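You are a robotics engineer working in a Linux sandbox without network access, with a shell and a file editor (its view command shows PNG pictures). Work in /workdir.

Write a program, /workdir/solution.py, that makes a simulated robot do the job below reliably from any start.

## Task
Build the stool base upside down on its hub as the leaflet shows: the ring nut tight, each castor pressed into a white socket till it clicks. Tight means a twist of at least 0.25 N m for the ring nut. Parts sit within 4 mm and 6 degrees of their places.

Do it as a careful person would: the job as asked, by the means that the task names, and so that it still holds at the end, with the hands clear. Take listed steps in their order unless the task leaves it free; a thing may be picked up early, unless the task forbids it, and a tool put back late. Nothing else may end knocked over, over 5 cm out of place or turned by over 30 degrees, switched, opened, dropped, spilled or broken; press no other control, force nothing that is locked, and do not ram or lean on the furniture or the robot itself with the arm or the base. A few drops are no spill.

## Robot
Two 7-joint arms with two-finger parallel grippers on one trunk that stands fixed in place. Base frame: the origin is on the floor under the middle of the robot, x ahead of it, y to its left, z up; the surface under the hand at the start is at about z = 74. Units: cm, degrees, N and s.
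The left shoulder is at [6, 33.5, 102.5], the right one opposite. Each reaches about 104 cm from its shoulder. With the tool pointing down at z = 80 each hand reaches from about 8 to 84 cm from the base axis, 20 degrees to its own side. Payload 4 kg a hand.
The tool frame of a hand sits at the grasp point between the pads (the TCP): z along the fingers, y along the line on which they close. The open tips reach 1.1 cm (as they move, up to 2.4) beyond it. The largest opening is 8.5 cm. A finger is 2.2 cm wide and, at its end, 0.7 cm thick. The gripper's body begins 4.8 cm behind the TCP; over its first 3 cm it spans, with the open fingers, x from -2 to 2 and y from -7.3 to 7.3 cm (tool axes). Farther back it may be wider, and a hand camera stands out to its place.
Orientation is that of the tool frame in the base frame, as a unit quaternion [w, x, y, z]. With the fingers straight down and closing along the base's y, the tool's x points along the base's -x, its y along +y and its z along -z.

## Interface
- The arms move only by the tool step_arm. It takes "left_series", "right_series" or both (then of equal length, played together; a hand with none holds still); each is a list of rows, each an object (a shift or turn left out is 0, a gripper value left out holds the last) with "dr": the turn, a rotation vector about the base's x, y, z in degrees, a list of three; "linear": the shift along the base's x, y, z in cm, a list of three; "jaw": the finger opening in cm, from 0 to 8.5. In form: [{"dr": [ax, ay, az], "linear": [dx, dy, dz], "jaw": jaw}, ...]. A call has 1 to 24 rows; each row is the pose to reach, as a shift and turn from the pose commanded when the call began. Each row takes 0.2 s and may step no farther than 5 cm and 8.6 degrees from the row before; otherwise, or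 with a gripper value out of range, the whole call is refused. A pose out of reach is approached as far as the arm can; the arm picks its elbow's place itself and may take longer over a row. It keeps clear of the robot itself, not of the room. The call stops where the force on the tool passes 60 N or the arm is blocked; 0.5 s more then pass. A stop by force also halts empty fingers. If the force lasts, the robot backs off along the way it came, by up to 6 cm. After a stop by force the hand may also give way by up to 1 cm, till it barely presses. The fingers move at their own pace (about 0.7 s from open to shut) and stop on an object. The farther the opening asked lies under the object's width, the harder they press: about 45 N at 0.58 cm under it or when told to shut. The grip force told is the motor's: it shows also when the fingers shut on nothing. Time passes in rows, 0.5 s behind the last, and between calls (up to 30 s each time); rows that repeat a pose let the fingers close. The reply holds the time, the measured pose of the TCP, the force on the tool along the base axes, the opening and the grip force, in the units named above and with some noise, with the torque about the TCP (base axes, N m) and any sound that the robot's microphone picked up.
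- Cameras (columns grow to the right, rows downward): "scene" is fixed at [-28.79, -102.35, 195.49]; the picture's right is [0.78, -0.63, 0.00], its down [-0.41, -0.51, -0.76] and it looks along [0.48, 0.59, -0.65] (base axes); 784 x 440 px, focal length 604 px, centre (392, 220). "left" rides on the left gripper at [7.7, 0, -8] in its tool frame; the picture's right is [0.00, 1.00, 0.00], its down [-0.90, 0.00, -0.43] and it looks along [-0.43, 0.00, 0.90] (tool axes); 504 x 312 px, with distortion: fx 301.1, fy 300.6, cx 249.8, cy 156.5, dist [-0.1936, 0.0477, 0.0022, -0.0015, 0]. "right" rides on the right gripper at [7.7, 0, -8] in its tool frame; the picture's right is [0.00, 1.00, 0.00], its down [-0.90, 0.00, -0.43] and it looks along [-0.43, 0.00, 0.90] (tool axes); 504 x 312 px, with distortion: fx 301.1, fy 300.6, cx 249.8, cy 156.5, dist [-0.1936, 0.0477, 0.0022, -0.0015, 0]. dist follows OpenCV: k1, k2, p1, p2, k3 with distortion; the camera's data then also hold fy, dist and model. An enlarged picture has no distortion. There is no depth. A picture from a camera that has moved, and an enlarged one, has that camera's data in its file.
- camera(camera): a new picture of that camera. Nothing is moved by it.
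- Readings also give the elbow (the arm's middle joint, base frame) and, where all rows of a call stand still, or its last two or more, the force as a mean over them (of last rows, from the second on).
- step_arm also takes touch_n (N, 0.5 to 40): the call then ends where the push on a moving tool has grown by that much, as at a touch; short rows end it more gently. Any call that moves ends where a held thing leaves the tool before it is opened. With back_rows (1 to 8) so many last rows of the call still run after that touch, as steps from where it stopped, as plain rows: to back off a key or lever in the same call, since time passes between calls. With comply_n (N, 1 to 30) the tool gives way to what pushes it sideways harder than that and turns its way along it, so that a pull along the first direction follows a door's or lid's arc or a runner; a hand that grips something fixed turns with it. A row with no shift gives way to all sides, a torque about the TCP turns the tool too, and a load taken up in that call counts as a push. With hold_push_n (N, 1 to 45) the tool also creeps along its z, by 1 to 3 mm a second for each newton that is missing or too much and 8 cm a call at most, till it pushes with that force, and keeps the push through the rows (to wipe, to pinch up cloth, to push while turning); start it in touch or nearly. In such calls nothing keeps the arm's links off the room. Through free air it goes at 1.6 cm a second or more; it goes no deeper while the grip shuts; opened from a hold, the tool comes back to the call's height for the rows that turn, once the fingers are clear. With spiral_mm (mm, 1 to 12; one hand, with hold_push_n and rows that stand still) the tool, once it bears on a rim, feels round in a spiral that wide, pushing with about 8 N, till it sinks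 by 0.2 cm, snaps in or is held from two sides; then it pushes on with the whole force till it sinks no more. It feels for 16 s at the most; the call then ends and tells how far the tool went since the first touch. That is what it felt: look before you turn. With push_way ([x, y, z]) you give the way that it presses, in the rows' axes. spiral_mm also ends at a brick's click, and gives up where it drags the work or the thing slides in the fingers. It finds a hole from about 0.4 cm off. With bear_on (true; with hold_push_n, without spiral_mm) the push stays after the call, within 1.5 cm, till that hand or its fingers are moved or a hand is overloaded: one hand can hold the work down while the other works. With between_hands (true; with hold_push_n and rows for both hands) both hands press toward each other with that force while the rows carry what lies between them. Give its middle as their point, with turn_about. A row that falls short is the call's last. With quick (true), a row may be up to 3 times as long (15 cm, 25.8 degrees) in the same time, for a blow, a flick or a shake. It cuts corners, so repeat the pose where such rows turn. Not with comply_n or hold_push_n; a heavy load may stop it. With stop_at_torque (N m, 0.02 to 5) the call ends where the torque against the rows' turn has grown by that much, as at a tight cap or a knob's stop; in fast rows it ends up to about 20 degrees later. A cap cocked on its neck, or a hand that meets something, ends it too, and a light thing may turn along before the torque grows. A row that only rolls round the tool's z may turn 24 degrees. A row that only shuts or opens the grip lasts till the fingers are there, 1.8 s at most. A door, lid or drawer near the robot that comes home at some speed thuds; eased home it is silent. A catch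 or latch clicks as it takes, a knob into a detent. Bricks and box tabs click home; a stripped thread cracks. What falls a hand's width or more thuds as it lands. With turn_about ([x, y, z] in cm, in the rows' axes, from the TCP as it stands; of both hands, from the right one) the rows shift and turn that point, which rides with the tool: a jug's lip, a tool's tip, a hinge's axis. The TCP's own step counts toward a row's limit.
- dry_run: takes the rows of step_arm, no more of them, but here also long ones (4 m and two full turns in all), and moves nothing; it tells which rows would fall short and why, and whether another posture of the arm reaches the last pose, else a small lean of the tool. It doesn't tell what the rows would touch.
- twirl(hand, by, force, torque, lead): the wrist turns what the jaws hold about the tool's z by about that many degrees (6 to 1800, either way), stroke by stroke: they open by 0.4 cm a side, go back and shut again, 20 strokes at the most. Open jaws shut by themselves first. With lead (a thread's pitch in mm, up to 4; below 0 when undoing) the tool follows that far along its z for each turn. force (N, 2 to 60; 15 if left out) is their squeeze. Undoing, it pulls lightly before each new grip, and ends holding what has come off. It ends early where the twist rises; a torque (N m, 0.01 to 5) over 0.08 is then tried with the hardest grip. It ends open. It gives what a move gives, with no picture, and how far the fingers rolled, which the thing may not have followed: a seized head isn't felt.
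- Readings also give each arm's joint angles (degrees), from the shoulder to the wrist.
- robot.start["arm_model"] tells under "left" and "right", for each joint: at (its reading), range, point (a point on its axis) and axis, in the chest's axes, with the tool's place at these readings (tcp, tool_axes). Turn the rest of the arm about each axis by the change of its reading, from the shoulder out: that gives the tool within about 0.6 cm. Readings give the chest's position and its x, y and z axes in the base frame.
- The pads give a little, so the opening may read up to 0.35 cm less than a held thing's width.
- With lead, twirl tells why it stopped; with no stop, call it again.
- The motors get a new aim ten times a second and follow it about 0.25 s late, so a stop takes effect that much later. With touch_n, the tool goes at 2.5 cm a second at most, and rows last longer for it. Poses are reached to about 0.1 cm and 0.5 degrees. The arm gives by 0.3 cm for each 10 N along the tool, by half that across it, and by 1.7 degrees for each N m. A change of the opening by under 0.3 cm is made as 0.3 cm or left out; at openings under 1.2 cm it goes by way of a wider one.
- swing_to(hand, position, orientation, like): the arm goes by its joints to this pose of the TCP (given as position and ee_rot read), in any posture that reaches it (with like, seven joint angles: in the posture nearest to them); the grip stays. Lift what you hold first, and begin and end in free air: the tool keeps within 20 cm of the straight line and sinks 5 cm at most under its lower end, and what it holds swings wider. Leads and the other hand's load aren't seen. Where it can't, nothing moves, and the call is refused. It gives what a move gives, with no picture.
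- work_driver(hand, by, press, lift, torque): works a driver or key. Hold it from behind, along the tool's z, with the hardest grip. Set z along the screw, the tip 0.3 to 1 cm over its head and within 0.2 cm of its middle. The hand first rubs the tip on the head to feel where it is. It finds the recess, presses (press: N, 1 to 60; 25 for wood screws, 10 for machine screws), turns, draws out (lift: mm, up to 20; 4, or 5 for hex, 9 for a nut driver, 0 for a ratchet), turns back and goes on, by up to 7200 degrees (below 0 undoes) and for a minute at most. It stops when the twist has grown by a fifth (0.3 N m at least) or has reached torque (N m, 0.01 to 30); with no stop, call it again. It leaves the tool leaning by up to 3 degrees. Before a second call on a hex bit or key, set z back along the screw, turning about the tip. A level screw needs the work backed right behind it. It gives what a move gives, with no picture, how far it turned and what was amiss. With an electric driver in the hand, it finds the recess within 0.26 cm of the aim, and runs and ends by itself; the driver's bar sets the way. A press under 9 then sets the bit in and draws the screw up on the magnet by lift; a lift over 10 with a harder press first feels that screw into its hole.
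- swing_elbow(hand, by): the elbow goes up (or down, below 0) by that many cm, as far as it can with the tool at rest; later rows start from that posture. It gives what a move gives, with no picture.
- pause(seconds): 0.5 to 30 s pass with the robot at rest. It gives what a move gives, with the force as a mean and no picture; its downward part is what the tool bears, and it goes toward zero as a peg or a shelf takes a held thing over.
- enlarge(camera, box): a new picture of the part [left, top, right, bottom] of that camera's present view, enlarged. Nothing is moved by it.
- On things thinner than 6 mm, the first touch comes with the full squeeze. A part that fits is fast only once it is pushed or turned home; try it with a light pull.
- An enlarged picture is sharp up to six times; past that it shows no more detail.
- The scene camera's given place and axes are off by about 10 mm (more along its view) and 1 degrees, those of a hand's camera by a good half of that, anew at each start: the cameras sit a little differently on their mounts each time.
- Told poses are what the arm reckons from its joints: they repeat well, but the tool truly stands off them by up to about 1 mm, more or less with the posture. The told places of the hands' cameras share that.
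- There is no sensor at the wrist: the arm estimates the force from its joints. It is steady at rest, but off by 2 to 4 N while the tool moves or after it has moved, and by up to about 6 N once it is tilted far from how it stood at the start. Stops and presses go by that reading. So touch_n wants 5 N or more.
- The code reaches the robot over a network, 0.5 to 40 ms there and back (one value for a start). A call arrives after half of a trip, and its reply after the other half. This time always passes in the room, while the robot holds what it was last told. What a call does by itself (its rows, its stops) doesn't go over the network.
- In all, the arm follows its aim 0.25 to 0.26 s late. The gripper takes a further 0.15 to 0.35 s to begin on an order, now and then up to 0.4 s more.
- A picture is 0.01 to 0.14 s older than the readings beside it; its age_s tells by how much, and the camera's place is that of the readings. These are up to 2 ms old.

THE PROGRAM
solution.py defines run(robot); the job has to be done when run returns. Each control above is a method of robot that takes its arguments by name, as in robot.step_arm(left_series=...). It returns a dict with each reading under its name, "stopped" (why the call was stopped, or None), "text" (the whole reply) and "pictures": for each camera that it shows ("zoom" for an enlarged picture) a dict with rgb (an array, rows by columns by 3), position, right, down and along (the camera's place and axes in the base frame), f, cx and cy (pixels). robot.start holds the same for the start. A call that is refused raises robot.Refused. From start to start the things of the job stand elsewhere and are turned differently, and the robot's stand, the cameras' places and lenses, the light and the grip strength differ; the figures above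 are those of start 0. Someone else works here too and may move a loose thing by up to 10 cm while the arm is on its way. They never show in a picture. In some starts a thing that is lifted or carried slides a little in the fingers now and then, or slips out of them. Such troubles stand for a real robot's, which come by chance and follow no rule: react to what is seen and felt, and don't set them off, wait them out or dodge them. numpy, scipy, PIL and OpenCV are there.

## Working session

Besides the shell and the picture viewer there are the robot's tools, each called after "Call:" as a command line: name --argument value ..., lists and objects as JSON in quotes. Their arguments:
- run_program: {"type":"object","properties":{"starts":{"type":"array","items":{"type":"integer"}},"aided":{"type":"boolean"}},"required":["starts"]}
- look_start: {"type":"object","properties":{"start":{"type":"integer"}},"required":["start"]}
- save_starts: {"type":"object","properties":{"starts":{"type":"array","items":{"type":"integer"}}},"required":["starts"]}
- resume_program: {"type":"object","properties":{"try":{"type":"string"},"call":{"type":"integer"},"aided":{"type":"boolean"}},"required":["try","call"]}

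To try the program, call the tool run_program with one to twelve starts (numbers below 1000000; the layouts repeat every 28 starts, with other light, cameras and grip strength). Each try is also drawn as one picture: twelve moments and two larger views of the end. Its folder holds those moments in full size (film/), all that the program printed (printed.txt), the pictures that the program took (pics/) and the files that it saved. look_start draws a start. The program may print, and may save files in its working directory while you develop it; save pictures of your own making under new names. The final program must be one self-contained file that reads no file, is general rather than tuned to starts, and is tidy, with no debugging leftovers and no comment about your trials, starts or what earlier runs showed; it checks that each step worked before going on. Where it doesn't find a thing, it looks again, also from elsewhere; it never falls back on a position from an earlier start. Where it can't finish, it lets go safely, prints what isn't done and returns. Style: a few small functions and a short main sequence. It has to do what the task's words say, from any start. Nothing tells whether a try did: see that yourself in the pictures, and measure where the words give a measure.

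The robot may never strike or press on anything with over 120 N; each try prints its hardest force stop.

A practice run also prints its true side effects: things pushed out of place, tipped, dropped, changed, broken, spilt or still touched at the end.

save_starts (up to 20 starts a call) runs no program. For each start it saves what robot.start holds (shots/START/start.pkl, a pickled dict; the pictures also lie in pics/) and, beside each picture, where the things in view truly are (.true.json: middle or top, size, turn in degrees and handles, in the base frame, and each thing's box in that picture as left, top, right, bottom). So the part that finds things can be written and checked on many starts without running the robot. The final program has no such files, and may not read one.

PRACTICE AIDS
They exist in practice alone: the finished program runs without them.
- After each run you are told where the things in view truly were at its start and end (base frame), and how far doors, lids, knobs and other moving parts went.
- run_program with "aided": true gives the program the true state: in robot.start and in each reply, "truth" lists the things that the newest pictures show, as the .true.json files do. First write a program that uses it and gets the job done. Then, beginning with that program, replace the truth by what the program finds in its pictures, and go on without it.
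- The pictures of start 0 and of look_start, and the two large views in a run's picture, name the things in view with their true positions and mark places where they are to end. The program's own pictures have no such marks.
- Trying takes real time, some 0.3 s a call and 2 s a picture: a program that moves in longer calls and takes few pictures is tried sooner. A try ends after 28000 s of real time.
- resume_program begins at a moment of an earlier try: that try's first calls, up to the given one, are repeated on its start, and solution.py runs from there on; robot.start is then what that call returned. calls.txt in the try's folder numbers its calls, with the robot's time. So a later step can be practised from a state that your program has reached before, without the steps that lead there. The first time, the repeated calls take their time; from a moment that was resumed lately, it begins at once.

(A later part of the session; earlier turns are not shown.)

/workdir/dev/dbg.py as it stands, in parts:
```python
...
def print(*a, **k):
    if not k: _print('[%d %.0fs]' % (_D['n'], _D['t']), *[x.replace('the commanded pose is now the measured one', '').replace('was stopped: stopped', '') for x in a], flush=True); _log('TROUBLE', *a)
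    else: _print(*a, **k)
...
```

View /workdir/v/a.png

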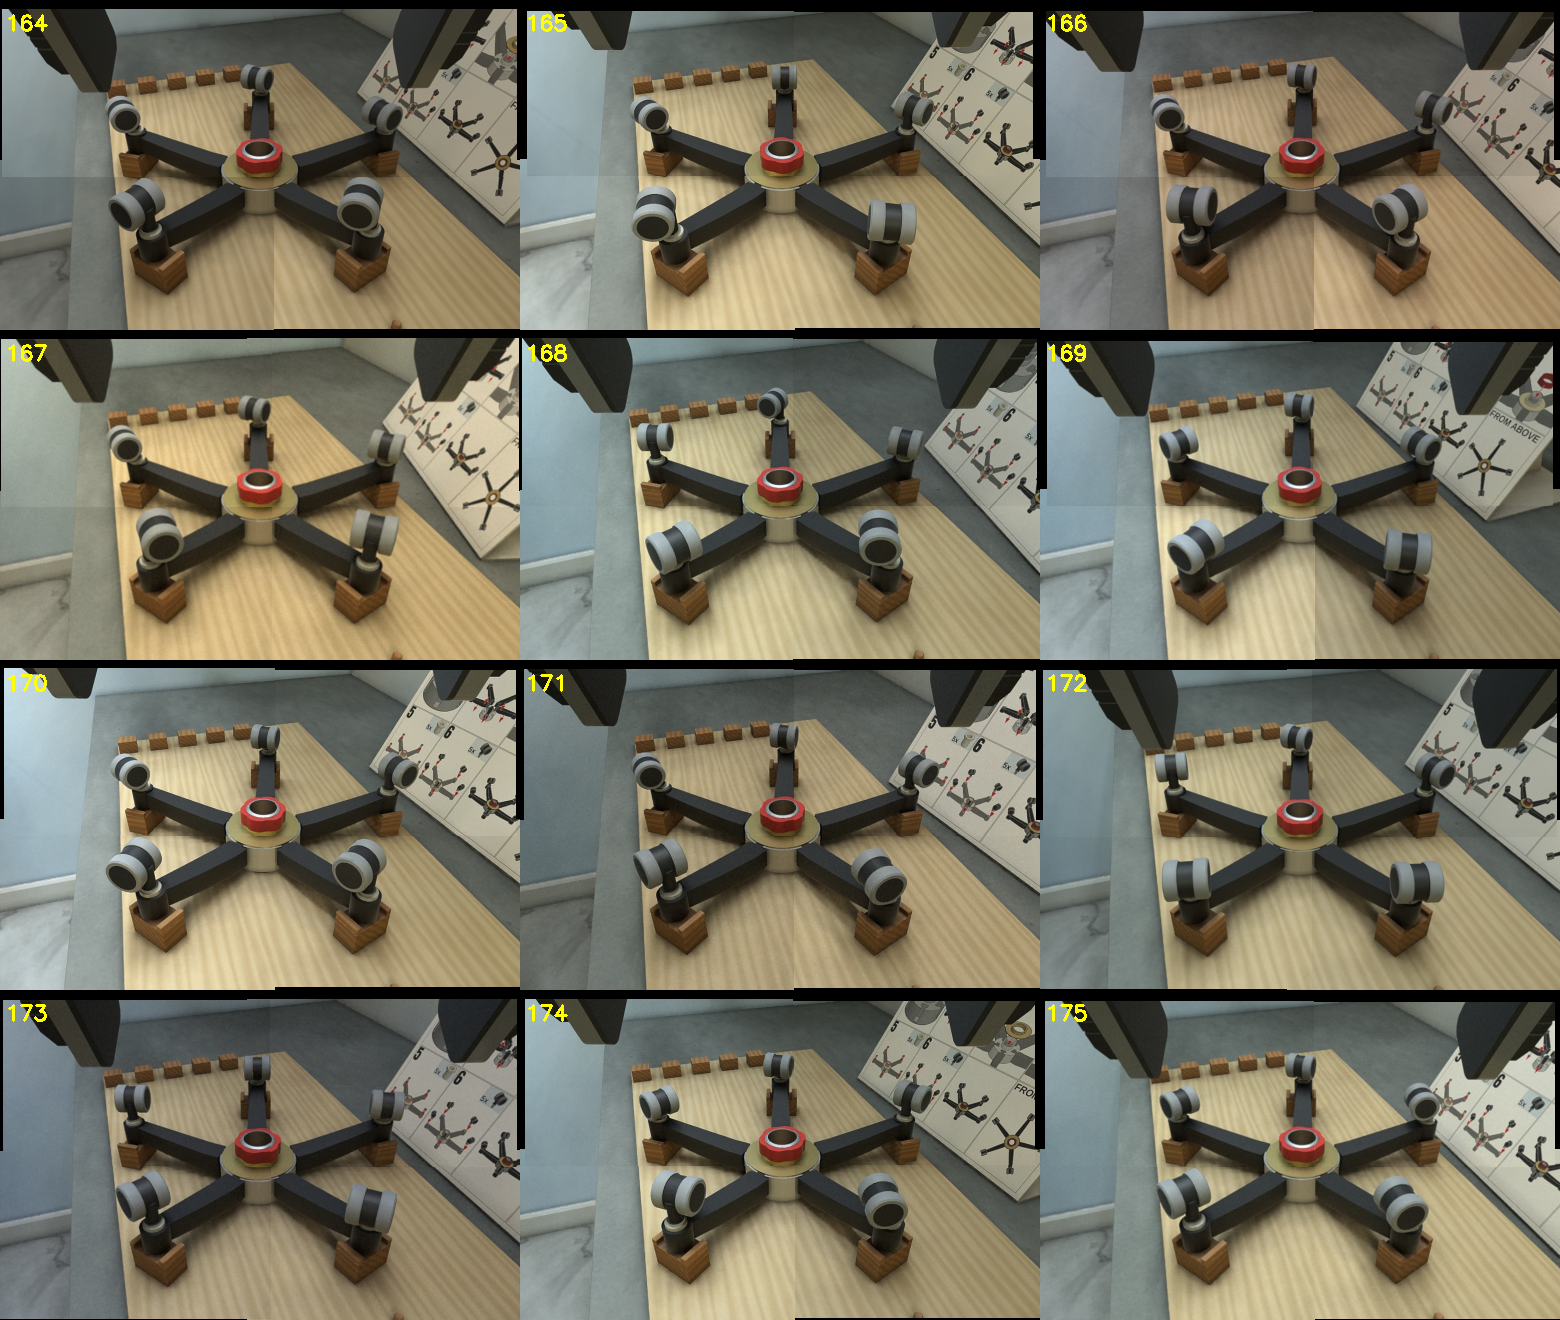

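```bash
cd /workdir && cat runs/046_start164/printed.txt; ls runs/046_start164/film; cat dev/sheet.py; awk '{print}' runs/046_start164/calls.txt | sed -n 880,1218p | grep -v enlarge | tr '\n' ';' | cut -c1-9000
```

```text
fit_castor: the left hand fell short
fit_castor: the left hand was stopped: stopped in row 1 (left hand): the arm was blocked (hand on something outside); the commanded pose is now the measured one
fit_castor: the left hand was stopped: stopped in row 1 (left hand): the arm was blocked (hand on something outside); the commanded pose is now the measured one
The stool base is built.
00_0s.png
01_47s.png
02_114s.png
03_206s.png
04_290s.png
05_407s.png
06_504s.png
07_750s.png
08_1036s.png
09_1288s.png
10_1534s.png
11_1785s.png
"""sheet.py run out list | n n n : joins tiles that start at picture n"""
import sys, os, cv2, json, numpy as np, glob
run, out = sys.argv[1], sys.argv[2]
d=f'/workdir/runs/{run}/pics/'
ns=sorted(int(os.path.basename(f).split('_')[0]) for f in glob.glob(d+'*_zoom.png'))
groups=[]
for n in ns:
    j=json.load(open(d+f'{n:03d}_zoom.json'))
    if groups and groups[-1][-1][0]==n-1 and np.linalg.norm(np.subtract(groups[-1][-1][1]['position'],j['position']))<0.3: groups[-1].append((n,j))
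    else: groups.append([(n,j)])
if sys.argv[3]=='list':
    a,b=map(int,sys.argv[4:6])
    for g in groups:
        if a<=g[0][0]<=b: print(g[0][0],len(g),g[0][1]['position'],g[0][1]['along'])
    sys.exit()
W,H=int(os.environ.get('W',520)),int(os.environ.get('H',400)); C=int(os.environ.get('C',3))
ims=[]
for n in map(int,sys.argv[3:]):
    g=[g for g in groups if g[0][0]==n][0]
    f=g[0][1]['f']; T=[(cv2.imread(d+f'{k:03d}_zoom.png'),j) for k,j in g]
    cs=np.array([(np.array([(0,0),im.shape[1::-1]])-(j['cx'],j['cy']))*f/j['f'] for im,j in T])
    lo,hi=cs[:,0].min(0),cs[:,1].max(0); s=min(W/(hi-lo)[0],H/(hi-lo)[1])
    c=np.zeros((H,W,3),np.uint8)
    for (im,j),(p,q) in zip(T,cs):
        p,q=np.round((p-lo)*s).astype(int),np.round((q-lo)*s).astype(int); q=np.minimum(q,(W,H))
        c[p[1]:q[1],p[0]:q[0]]=cv2.resize(im,tuple(int(v) for v in q-p),interpolation=cv2.INTER_AREA)
    cv2.putText(c,str(n),(5,20),0,0.7,(0,255,255),2); ims.append(c)
while len(ims)%C and len(ims)>C: ims.append(np.zeros_like(ims[0]))
cv2.imwrite(out,np.vstack([np.hstack(ims[i:i+C]) for i in range(0,len(ims),C)]))
880 1191.0 s pause;885 1192.2 s pause;887 1195.2 s step_arm;888 1195.9 s step_arm;889 1196.7 s step_arm;890 1198.6 s step_arm;891 1200.2 s step_arm;892 1202.1 s step_arm;893 1203.6 s step_arm;894 1204.9 s step_arm;895 1210.6 s swing_to;896 1216.1 s swing_to;897 1216.9 s step_arm;898 1217.9 s pause;903 1219.1 s pause;905 1221.8 s step_arm;906 1222.9 s pause;911 1224.0 s pause;913 1228.9 s step_arm;914 1231.2 s step_arm;915 1232.8 s step_arm;916 1234.1 s step_arm;917 1235.4 s step_arm;918 1244.8 s swing_to;919 1249.4 s swing_to;920 1250.5 s pause;925 1263.5 s swing_to;926 1264.5 s pause;931 1271.2 s swing_to;932 1272.2 s pause;937 1288.2 s swing_to;938 1299.5 s swing_to;939 1300.6 s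 step_arm;940 1301.6 s pause;945 1302.8 s pause;947 1305.7 s step_arm;948 1306.8 s step_arm;949 1308.9 s step_arm;950 1310.7 s step_arm;951 1311.8 s step_arm;952 1313.3 s step_arm;953 1314.7 s step_arm;954 1318.5 s swing_to;955 1322.3 s swing_to;956 1323.0 s step_arm;957 1324.0 s pause;962 1325.2 s pause;967 1328.1 s step_arm;968 1329.2 s pause;973 1330.3 s pause;978 1335.3 s step_arm;979 1337.6 s step_arm;980 1338.9 s step_arm;981 1340.2 s step_arm;982 1341.3 s step_arm;983 1350.2 s swing_to;984 1354.8 s swing_to;985 1355.8 s pause;990 1368.8 s swing_to;991 1369.8 s pause;996 1376.6 s swing_to;997 1377.6 s pause;1002 1396.6 s swing_to;1003 1397.6 s pause;1008 1404.6 s swing_to;1009 1411.4 s swing_to;1010 1412.4 s pause;1015 1419.7 s swing_to;1016 1420.7 s pause;1021 1439.8 s swing_to;1022 1440.8 s pause;1027 1456.4 s swing_to;1028 1457.1 s step_arm;1029 1458.2 s pause;1034 1459.2 s step_arm;1035 1467.8 s swing_to;1036 1468.5 s step_arm;1037 1469.5 s pause;1042 1482.4 s swing_to;1043 1486.2 s swing_to;1044 1487.2 s pause;1049 1502.1 s swing_to;1050 1502.8 s step_arm;1051 1503.8 s pause;1056 1511.9 s swing_to;1057 1512.6 s step_arm;1058 1513.6 s pause;1063 1522.5 s swing_to;1064 1533.0 s swing_to;1065 1534.1 s step_arm;1066 1534.8 s step_arm;1067 1535.5 s step_arm;1068 1536.2 s step_arm;1069 1537.7 s pause;1070 1541.0 s step_arm;1071 1542.0 s step_arm;1072 1552.1 s swing_to;1073 1555.7 s swing_to;1074 1556.7 s pause;1079 1569.6 s swing_to;1080 1570.6 s pause;1085 1577.2 s swing_to;1086 1578.3 s pause;1091 1581.6 s pause;1092 1586.1 s swing_to;1093 1597.1 s swing_to;1094 1598.2 s step_arm;1095 1598.9 s step_arm;1096 1599.6 s step_arm;1097 1600.8 s step_arm;1098 1602.3 s pause;1099 1605.7 s step_arm;1100 1616.9 s swing_to;1101 1620.5 s swing_to;1102 1621.5 s pause;1107 1634.5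 s swing_to;1108 1635.5 s pause;1113 1642.2 s swing_to;1114 1643.2 s pause;1119 1646.5 s pause;1120 1651.0 s swing_to;1121 1662.0 s swing_to;1122 1663.1 s step_arm;1123 1663.8 s step_arm;1124 1664.5 s step_arm;1125 1665.7 s step_arm;1126 1667.2 s pause;1127 1670.5 s step_arm;1128 1671.2 s step_arm;1129 1682.3 s swing_to;1130 1685.9 s swing_to;1131 1686.9 s pause;1136 1699.8 s swing_to;1137 1700.8 s pause;1142 1707.5 s swing_to;1143 1708.5 s pause;1148 1711.7 s pause;1149 1716.2 s swing_to;1150 1727.1 s swing_to;1151 1728.2 s step_arm;1152 1729.2 s pause;1157 1730.4 s pause;1162 1733.7 s step_arm;1163 1734.5 s step_arm;1164 1736.5 s step_arm;1165 1738.1 s step_arm;1166 1739.2 s step_arm;1167 1740.7 s step_arm;1168 1742.0 s step_arm;1169 1749.1 s swing_to;1170 1755.6 s swing_to;1171 1756.3 s step_arm;1172 1757.3 s pause;1177 1758.5 s pause;1182 1761.4 s step_arm;1183 1762.4 s pause;1188 1763.6 s pause;1193 1768.6 s step_arm;1194 1770.4 s step_arm;1195 1771.5 s step_arm;1196 1773.0 s step_arm;1197 1774.1 s step_arm;1198 1778.7 s swing_to;1199 1779.7 s pause;1204 1780.8 s pause;1209 1783.6 s pause;1210 1785.1 s pause;
~17:00: edits after 031 (src_031 = before): skew side/underside leg grips, relay first + relay to free place, uncover() castors, with_stem in look_round, forget on empty grip. Leg MC 239/240. TO DO: test 23, 26, 21 aided; all layouts again; final unaided 10 on untried numbers. solution.py may be a dev build!
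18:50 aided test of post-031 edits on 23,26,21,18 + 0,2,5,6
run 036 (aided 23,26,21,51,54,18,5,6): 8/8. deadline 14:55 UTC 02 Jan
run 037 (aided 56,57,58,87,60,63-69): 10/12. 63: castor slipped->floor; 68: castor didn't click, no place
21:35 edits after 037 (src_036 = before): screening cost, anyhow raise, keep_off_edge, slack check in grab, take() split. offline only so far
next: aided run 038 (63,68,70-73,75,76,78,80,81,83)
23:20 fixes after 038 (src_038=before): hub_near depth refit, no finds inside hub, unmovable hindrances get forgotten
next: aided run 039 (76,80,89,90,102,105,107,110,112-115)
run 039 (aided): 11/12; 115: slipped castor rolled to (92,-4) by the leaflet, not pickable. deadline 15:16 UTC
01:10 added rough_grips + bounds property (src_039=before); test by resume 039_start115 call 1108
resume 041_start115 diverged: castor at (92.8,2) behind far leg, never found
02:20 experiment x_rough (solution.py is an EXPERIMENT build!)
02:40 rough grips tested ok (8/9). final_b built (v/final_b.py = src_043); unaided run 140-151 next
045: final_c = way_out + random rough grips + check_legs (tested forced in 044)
```

View /workdir/runs/046_start164/film.png

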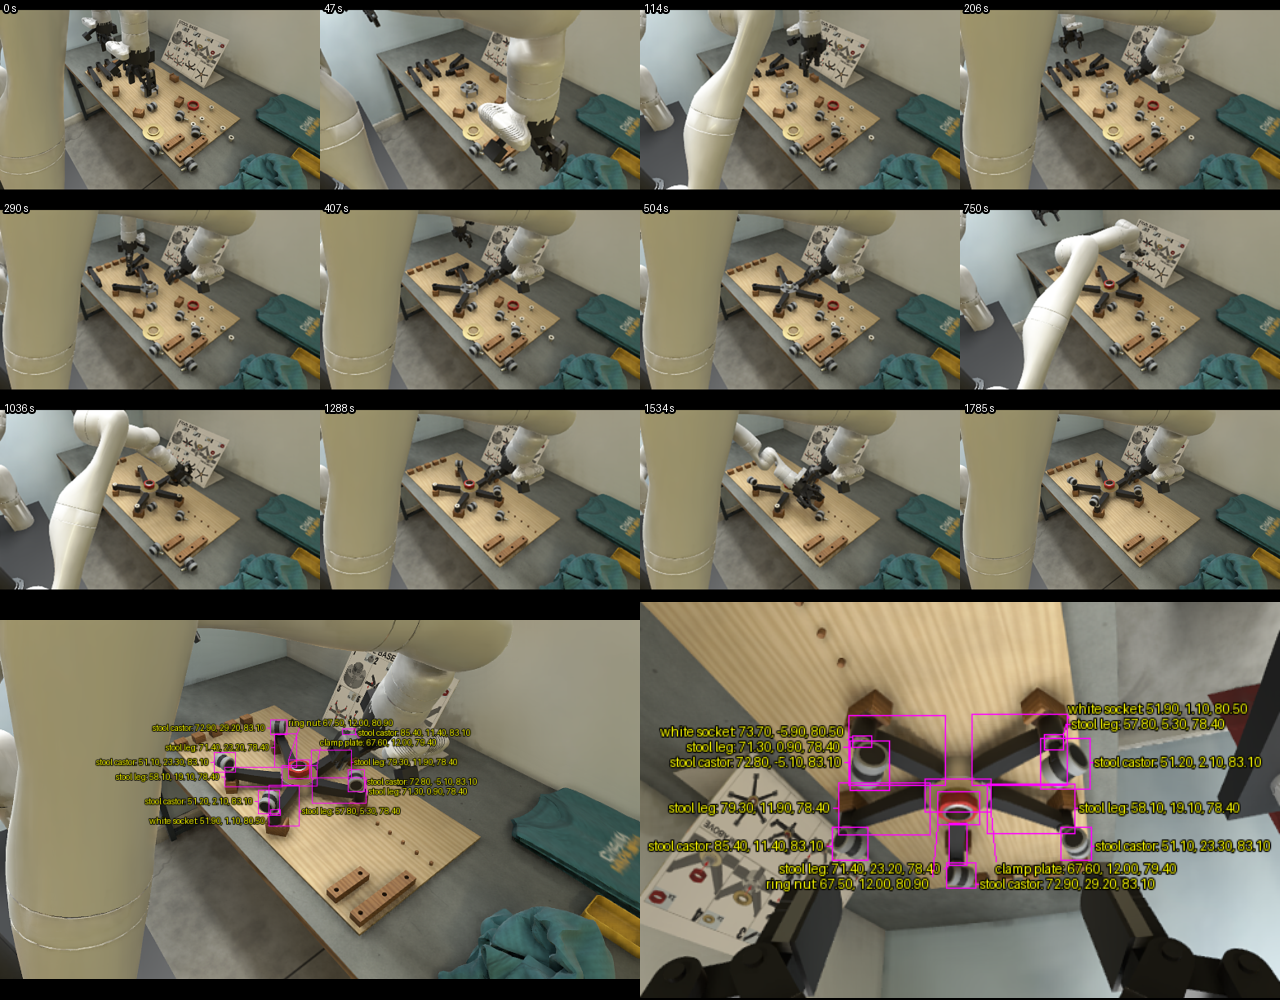

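```bash
cd /workdir && python - <<'E'
import cv2
im=cv2.imread('runs/046_start164/film/10_1534s.png');print(im.shape)
h,w=im.shape[:2]
c=im[0:int(h*0.75),int(w*0.25):int(w*0.85)]
cv2.imwrite('v/a.png',cv2.resize(c,None,fx=3,fy=3,interpolation=cv2.INTER_CUBIC))
E
ls runs/046_start164/pics | tail -3; python dev/sheet.py 046_start164 v/b.png list 480 700 | cut -c1-150
```

```text
(400, 640, 3)
998_zoom.png
999_zoom.json
999_zoom.png
483 4 [72.3, 13.37, 97.4] [-0.1707, -0.0542, -0.9838]
488 4 [52.72, 56.8, 111.58] [0.2583, -0.784, -0.5645]
496 4 [79.65, -9.52, 94.19] [-0.0038, -0.0017, -1.0]
501 1 [52.72, 56.8, 111.58] [0.2584, -0.7839, -0.5645]
515 4 [70.69, 12.02, 98.17] [-0.0091, 0.0009, -1.0]
520 1 [52.72, 56.8, 111.58] [0.2584, -0.7839, -0.5645]
525 4 [70.48, 12.12, 95.68] [-0.0026, -0.0051, -1.0]
530 1 [52.72, 56.8, 111.58] [0.2583, -0.784, -0.5645]
537 4 [70.58, 11.93, 99.86] [-0.0157, 0.0058, -0.9999]
542 1 [52.72, 56.8, 111.58] [0.2583, -0.784, -0.5645]
556 4 [64.8, 4.76, 97.05] [0.1585, 0.416, -0.8955]
561 1 [52.81, -33.1, 111.46] [0.255, 0.7897, -0.5581]
567 4 [63.76, -41.72, 84.42] [0.8908, 0.3093, -0.3327]
572 1 [52.73, 56.83, 111.53] [0.2568, -0.7864, -0.5618]
584 4 [76.52, 4.88, 88.53] [0.7661, 0.5469, -0.3375]
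589 1 [52.72, 56.83, 111.53] [0.2568, -0.7864, -0.5618]
592 4 [76.47, 4.33, 85.61] [0.7705, 0.5537, -0.3158]
597 1 [52.72, 56.84, 111.53] [0.2569, -0.7864, -0.5618]
604 4 [76.44, 4.37, 90.41] [0.7637, 0.5484, -0.3405]
609 1 [52.72, 56.83, 111.53] [0.2569, -0.7863, -0.5618]
615 4 [68.28, -26.1, 91.13] [0.5219, -0.3913, -0.758]
620 1 [52.72, 56.84, 111.53] [0.2569, -0.7863, -0.5618]
635 4 [67.58, -14.0, 94.43] [0.3887, 0.5189, -0.7614]
640 1 [52.72, 56.83, 111.53] [0.2569, -0.7863, -0.5618]
644 4 [67.19, -14.21, 91.85] [0.3884, 0.5281, -0.7552]
649 1 [52.72, 56.84, 111.53] [0.2569, -0.7864, -0.5618]
657 4 [67.22, -14.01, 96.42] [0.3853, 0.5171, -0.7643]
662 1 [52.72, 56.83, 111.53] [0.2569, -0.7863, -0.5618]
667 4 [72.68, -13.35, 85.25] [0.8041, -0.4906, -0.3359]
672 1 [52.72, 56.83, 111.53] [0.2568, -0.7864, -0.5618]
683 4 [63.47, 22.6, 88.2] [0.7542, 0.5729, -0.3211]
689 1 [52.75, 56.82, 111.52] [0.2568, -0.7864, -0.5618]
694 4 [63.77, 22.26, 85.76] [0.7522, 0.571, -0.3287]
699 1 [52.75, 56.82, 111.52] [0.2568, -0.7863, -0.5618]
```

View /workdir/v/a.png

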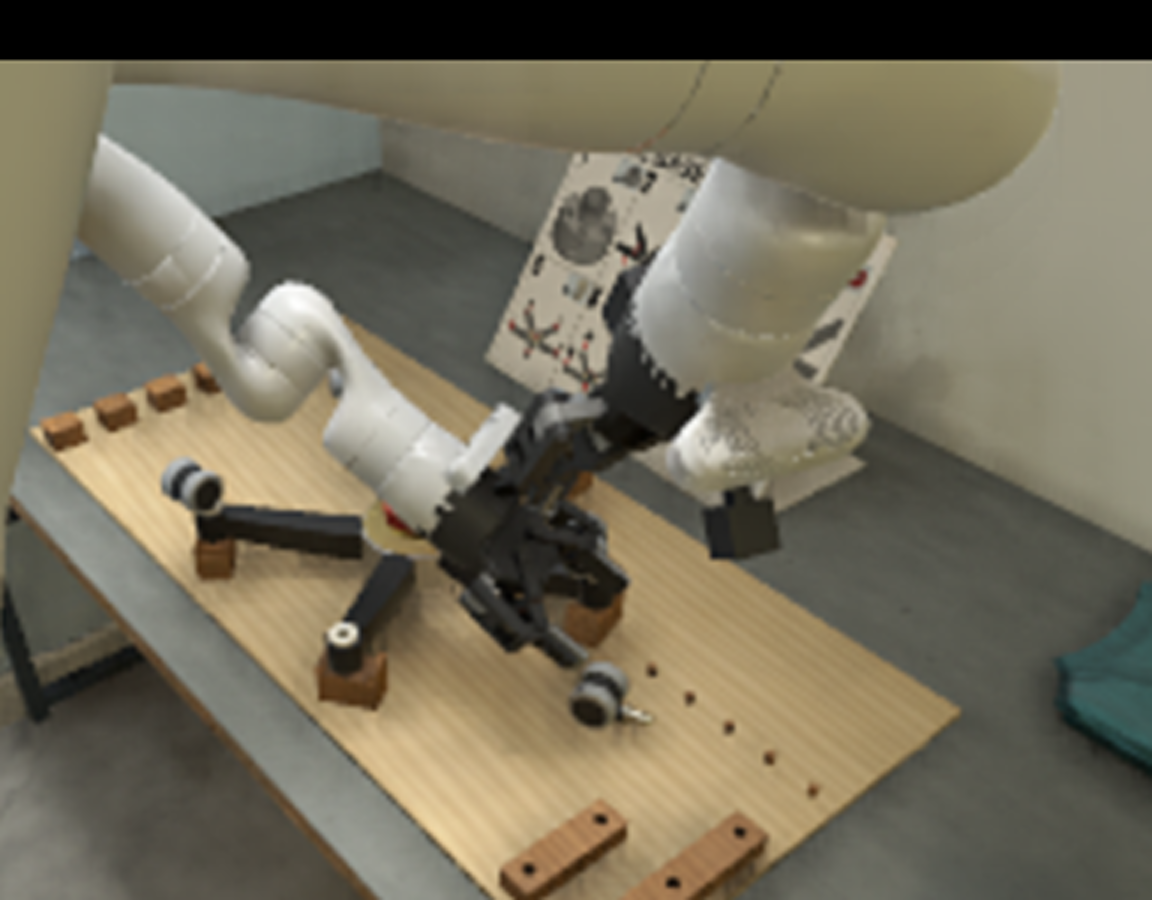

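```bash
cd /workdir && python dev/sheet.py 046_start164 v/b.png list 1000 1220 | cut -c1-150; echo; python dev/sheet.py 046_start175 v/b.png list 900 1740 | cut -c1-120 | awk 'NR<=140'; ls runs/046_start175/film; cat dev/resume.txt; ls dev
```

```text
1003 1 [52.8, 56.83, 111.51] [0.2571, -0.7879, -0.5596]
1015 4 [39.66, 21.24, 89.17] [0.9648, 0.1511, -0.2156]
1020 4 [52.8, 56.83, 111.51] [0.257, -0.7879, -0.5595]
1026 4 [39.47, 21.32, 86.59] [0.9662, 0.1498, -0.2101]
1031 4 [52.79, 56.83, 111.51] [0.2571, -0.7879, -0.5595]
1043 4 [51.11, 21.49, 107.82] [0.4337, -0.2464, -0.8667]
1050 4 [57.99, -4.48, 107.8] [0.2509, 0.435, -0.8648]
1056 4 [70.88, 11.99, 112.79] [-0.0902, 0.0048, -0.9959]
1062 4 [39.12, 21.46, 107.84] [0.4319, -0.2499, -0.8666]
1069 4 [43.34, -2.65, 107.81] [0.3208, 0.3872, -0.8643]
1075 4 [58.83, 11.87, 112.82] [-0.0844, 0.0029, -0.9964]
1081 4 [63.05, 21.62, 107.8] [0.4355, -0.2497, -0.8649]
1089 4 [61.66, 5.68, 107.84] [0.4707, 0.1704, -0.8657]
1097 4 [82.87, 12.08, 112.77] [-0.0872, 0.0029, -0.9962]
1104 4 [63.31, -21.48, 107.77] [0.4323, 0.2493, -0.8666]
1111 4 [60.85, -1.04, 106.0] [0.498, -0.2863, -0.8186]
1118 4 [83.18, -12.05, 112.68] [-0.0903, 0.0082, -0.9959]
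1135 4 [49.64, -22.41, 107.74] [0.433, 0.2525, -0.8653]
1141 4 [56.64, 3.51, 107.79] [0.2482, -0.4274, -0.8693]
1147 4 [69.42, -12.95, 112.7] [-0.0883, 0.0004, -0.9961]
1164 4 [50.1, -22.61, 107.74] [0.4321, 0.2568, -0.8646]
1170 4 [57.11, 3.46, 107.75] [0.2504, -0.4331, -0.8659]
1176 4 [69.93, -12.99, 112.7] [-0.0891, -0.0003, -0.996]
1193 4 [50.16, -22.6, 107.74] [0.4324, 0.2509, -0.866]
1199 4 [57.04, 3.31, 107.72] [0.2538, -0.4326, -0.8651]
1206 4 [69.96, -13.07, 112.69] [-0.0877, 0.0003, -0.9961]
1215 4 [64.41, -10.6, 94.62] [0.2558, -0.5044, -0.8248]
1220 4 [52.86, -33.14, 111.41] [0.2559, 0.7905, -0.5566]

900 4 [57.3, -16.48, 91.98] [0.3028, -0.3436, -0.889]
905 1 [52.92, 57.05, 112.48] [0.2555, -0.7894, -0.5583]
910 4 [62.48, -22.26, 95.17] [0.2009, -0.2015, -0.9587]
915 1 [52.92, 57.05, 112.48] [0.2555, -0.7894, -0.5583]
928 4 [66.13, 19.22, 88.48] [0.5745, 0.791, -0.2105]
933 4 [52.92, 57.05, 112.48] [0.2555, -0.7894, -0.5583]
940 4 [66.1, 19.29, 86.04] [0.5795, 0.7928, -0.1888]
945 4 [52.92, 57.05, 112.48] [0.2555, -0.7894, -0.5583]
960 4 [68.49, -30.57, 93.06] [-0.6211, -0.0118, -0.7836]
965 1 [52.92, 57.05, 112.48] [0.2554, -0.7894, -0.5583]
977 4 [62.39, -5.89, 96.72] [0.6047, -0.0108, -0.7963]
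982 1 [52.92, 57.05, 112.48] [0.2555, -0.7894, -0.5583]
985 4 [62.54, -6.06, 94.45] [0.5845, 0.0051, -0.8114]
990 1 [52.92, 57.05, 112.48] [0.2555, -0.7894, -0.5583]
999 4 [53.2, -37.66, 94.29] [0.2219, -0.0077, -0.9751]
1004 1 [52.92, 57.06, 112.48] [0.2556, -0.7894, -0.5583]
1016 4 [57.62, 11.69, 87.65] [-0.412, 0.9073, -0.0833]
1022 4 [52.92, 57.05, 112.48] [0.2554, -0.7894, -0.5583]
1028 4 [57.81, 11.59, 84.85] [-0.4115, 0.909, -0.0652]
1033 4 [52.92, 57.06, 112.48] [0.2555, -0.7894, -0.5583]
1047 4 [84.03, -3.68, 91.75] [0.5753, 0.4383, -0.6906]
1052 1 [53.03, -32.9, 112.34] [0.2554, 0.7889, -0.5589]
1057 4 [66.75, -9.53, 101.66] [0.6105, 0.356, -0.7075]
1064 4 [63.07, 3.97, 101.54] [0.7055, 0.0025, -0.7087]
1071 4 [83.26, 2.68, 112.21] [0.1661, 0.0282, -0.9857]
1078 4 [62.91, 21.72, 107.76] [0.4316, -0.2545, -0.8655]
1085 4 [61.55, 5.67, 107.75] [0.4631, 0.1679, -0.8702]
1093 4 [82.74, 12.21, 112.64] [-0.0918, -0.0051, -0.9958]
1100 4 [63.21, -21.57, 107.74] [0.4268, 0.2527, -0.8683]
1108 4 [61.77, -5.44, 107.69] [0.4665, -0.1757, -0.8669]
1116 4 [82.87, -12.1, 112.68] [-0.0861, 0.0028, -0.9963]
1123 4 [62.77, 45.62, 107.81] [0.43, -0.2525, -0.8668]
1130 4 [67.07, 21.51, 107.82] [0.3136, 0.3894, -0.866]
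1136 4 [82.6, 36.08, 112.72] [-0.0907, 0.0025, -0.9958]
1142 4 [38.97, 21.47, 107.76] [0.4313, -0.2492, -0.8672]
1150 4 [43.21, -2.58, 107.8] [0.3184, 0.3809, -0.8681]
1157 4 [58.78, 12.01, 112.76] [-0.0915, -0.0026, -0.9959]
1164 4 [39.2, -21.63, 107.7] [0.4279, 0.2507, -0.8684]
1170 4 [46.1, 4.31, 107.72] [0.2467, -0.4331, -0.8669]
1176 4 [58.96, -12.1, 112.66] [-0.091, -0.0038, -0.9959]
1182 4 [63.25, -45.47, 107.71] [0.4332, 0.2496, -0.866]
1190 4 [67.54, -21.33, 107.69] [0.3189, -0.3851, -0.8661]
1196 4 [83.07, -36.02, 112.68] [-0.089, 0.0003, -0.9961]
1203 4 [38.81, 45.45, 107.72] [0.4333, -0.2498, -0.8659]
1209 4 [45.72, 19.5, 107.77] [0.2485, 0.4331, -0.8664]
1215 4 [58.61, 35.93, 112.69] [-0.0915, 0.0015, -0.9958]
1222 4 [39.3, -45.69, 107.68] [0.4286, 0.2534, -0.8672]
1228 4 [46.35, -19.62, 107.72] [0.2444, -0.4363, -0.866]
1235 4 [59.12, -36.1, 112.63] [-0.0922, -0.0001, -0.9958]
1242 4 [58.34, 67.38, 106.01] [0.5367, -0.1931, -0.8213]
1248 4 [68.09, 41.15, 105.92] [0.2844, 0.4995, -0.8183]
1254 4 [79.1, 60.04, 112.89] [-0.0031, 0.0023, -1.0]
1260 4 [38.64, 69.42, 107.79] [0.4309, -0.247, -0.8679]
1266 4 [45.62, 43.5, 107.8] [0.2468, 0.4341, -0.8665]
1272 4 [58.35, 59.97, 112.73] [-0.088, -0.0018, -0.9962]
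1281 4 [50.96, 21.54, 107.74] [0.4294, -0.2482, -0.8684]
1287 4 [57.89, -4.36, 107.76] [0.2483, 0.4328, -0.8667]
1293 4 [70.72, 12.02, 112.7] [-0.089, -0.0014, -0.9961]
1299 4 [62.92, 21.62, 107.76] [0.4344, -0.2479, -0.8659]
1306 4 [61.55, 5.63, 107.81] [0.4645, 0.1712, -0.8688]
1314 4 [82.71, 12.06, 112.71] [-0.0901, -0.0004, -0.996]
1320 4 [38.94, 21.47, 107.75] [0.4333, -0.2526, -0.8651]
1328 4 [43.18, -2.59, 107.79] [0.3212, 0.3794, -0.8677]
1335 4 [58.75, 12.0, 112.7] [-0.0909, -0.0026, -0.9959]
1342 4 [39.14, -21.67, 107.73] [0.4322, 0.2513, -0.866]
1348 4 [46.15, 4.33, 107.72] [0.2442, -0.4326, -0.8679]
1354 4 [58.9, -12.05, 112.67] [-0.0877, -0.0055, -0.9962]
1360 4 [63.1, -21.48, 107.7] [0.4325, 0.2491, -0.8666]
1367 4 [61.72, -5.47, 107.68] [0.4663, -0.1703, -0.8681]
1376 4 [82.88, -12.14, 112.72] [-0.09, 0.0047, -0.9959]
1383 4 [38.84, 45.52, 107.71] [0.4301, -0.2541, -0.8663]
1389 4 [45.73, 19.53, 107.75] [0.2475, 0.4321, -0.8672]
1395 4 [58.6, 35.93, 112.71] [-0.0863, -0.0006, -0.9963]
1401 4 [62.79, 45.62, 107.77] [0.4283, -0.2518, -0.8678]
1408 4 [67.05, 21.56, 107.73] [0.3194, 0.3809, -0.8677]
1414 4 [82.56, 36.05, 112.7] [-0.0905, 0.0019, -0.9959]
1421 4 [63.35, -45.5, 107.71] [0.4317, 0.2494, -0.8669]
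1429 4 [67.48, -21.5, 107.68] [0.3167, -0.3806, -0.8688]
1435 4 [83.08, -35.93, 112.65] [-0.0895, -0.0037, -0.996]
1442 4 [38.65, 69.56, 107.69] [0.4307, -0.257, -0.8651]
1448 4 [45.6, 43.45, 107.7] [0.2484, 0.4358, -0.8651]
1454 4 [58.43, 59.98, 112.71] [-0.09, -0.0022, -0.996]
1461 4 [39.27, -45.65, 107.71] [0.4328, 0.25, -0.8661]
1467 4 [46.21, -19.68, 107.67] [0.2491, -0.4344, -0.8656]
1473 4 [59.16, -36.08, 112.62] [-0.0922, -0.0038, -0.9958]
1480 4 [58.34, 67.44, 105.96] [0.5361, -0.1981, -0.8205]
1487 4 [68.05, 41.23, 106.01] [0.2847, 0.4958, -0.8205]
1493 4 [79.18, 60.06, 112.86] [-0.0036, 0.003, -1.0]
1501 4 [50.97, 21.6, 107.76] [0.4286, -0.2542, -0.8671]
1507 4 [57.86, -4.43, 107.78] [0.2495, 0.4322, -0.8666]
1513 4 [70.72, 12.07, 112.72] [-0.0873, -0.003, -0.9962]
1519 4 [62.99, 21.7, 107.79] [0.4291, -0.2545, -0.8667]
1526 4 [61.44, 5.55, 107.67] [0.4698, 0.1743, -0.8654]
1534 4 [82.68, 12.16, 112.73] [-0.0879, -0.0006, -0.9962]
1540 4 [38.97, 21.47, 107.73] [0.4319, -0.2512, -0.8662]
1548 4 [43.23, -2.59, 107.76] [0.3183, 0.3813, -0.868]
1555 4 [58.78, 11.97, 112.7] [-0.0915, 0.0006, -0.9958]
1562 4 [39.19, -21.64, 107.63] [0.4318, 0.2516, -0.8662]
1568 4 [46.07, 4.29, 107.67] [0.2506, -0.4332, -0.8658]
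1574 4 [58.88, -12.17, 112.67] [-0.0883, -0.0011, -0.9961]
1580 4 [63.11, -21.51, 107.79] [0.43, 0.2466, -0.8685]
1587 4 [61.78, -5.44, 107.68] [0.4659, -0.1764, -0.8671]
1595 4 [82.91, -12.07, 112.68] [-0.089, 0.004, -0.996]
1602 4 [38.86, 45.47, 107.79] [0.4266, -0.2531, -0.8683]
1609 4 [45.75, 19.49, 107.77] [0.2472, 0.4314, -0.8676]
1615 4 [58.6, 35.96, 112.72] [-0.0883, 0.0002, -0.9961]
1621 4 [62.81, 45.62, 107.78] [0.4334, -0.2503, -0.8658]
1628 4 [67.01, 21.61, 107.76] [0.3181, 0.383, -0.8673]
1634 4 [82.54, 36.07, 112.74] [-0.0871, 0.0041, -0.9962]
1641 4 [63.23, -45.53, 107.69] [0.4339, 0.2514, -0.8652]
1648 4 [67.47, -21.43, 107.71] [0.3212, -0.3843, -0.8656]
1654 4 [83.1, -35.98, 112.67] [-0.088, 0.0007, -0.9962]
1661 4 [38.75, 69.51, 107.79] [0.4271, -0.2541, -0.8678]
1667 4 [45.61, 43.5, 107.72] [0.2464, 0.433, -0.8671]
1673 4 [58.44, 59.98, 112.69] [-0.089, -0.0017, -0.9961]
1681 4 [39.27, -45.65, 107.69] [0.4303, 0.2518, -0.8669]
1687 4 [46.25, -19.73, 107.76] [0.2482, -0.4314, -0.8674]
1693 4 [59.08, -36.1, 112.66] [-0.0874, -0.0042, -0.9962]
1700 4 [68.38, -36.78, 94.06] [0.1507, -0.048, -0.9874]
1705 1 [52.99, 57.01, 112.44] [0.2532, -0.7911, -0.5569]
1711 4 [54.7, -36.25, 82.91] [0.964, -0.0665, -0.2575]
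1716 1 [52.99, 57.01, 112.44] [0.2532, -0.791, -0.5569]
1728 4 [58.55, -13.79, 92.11] [0.0019, 0.5807, -0.8141]
1733 1 [53.0, 57.0, 112.44] [0.2532, -0.7911, -0.5569]
00_0s.png
01_62s.png
02_133s.png
03_262s.png
04_416s.png
05_627s.png
06_988s.png
07_1282s.png
08_1596s.png
09_1971s.png
10_2310s.png
11_2771s.png
039_start115 1108
all.sh
base0.py
cal.pkl
dbg.py
e1.py
e2.py
e3.py
e4.py
e5.py
ed.py
ends.py
fit_fix.py
fit_hub.py
fit_leg.py
fit_parts.py
fit_small.py
fitdev.py
fitdev2.py
lg.sh
lib.py
look5.py
mounts1.pkl
near.pkl
ortho.py
resume.txt
sheet.py
show.py
st_grab.py
stop.py
t_23.py
t_26.py
t_68.py
t_a.py
t_all.py
t_b.py
t_c.py
t_cal.py
t_cal2.py
t_cal3.py
t_cal4.py
t_col.py
t_draw.py
t_drop.py
t_edge.py
t_far.py
t_fing.py
t_fing2.py
t_ghost.py
t_hid.py
t_hub.py
t_j.py
t_k.py
t_l.py
t_l2.py
t_m.py
t_mc.py
t_mc2.py
t_mc3.py
t_mc4.py
t_mem.py
t_near.py
t_o.py
t_p.py
t_plan.py
t_q.py
t_r.py
t_reg.py
t_s.py
t_slips.py
t_st2.py
t_st3.py
t_st4.py
t_st5.py
t_stem.py
t_sw.py
t_tr.py
t_why.py
vw.py
x1.py
x_hook.py
x_rough.py
```

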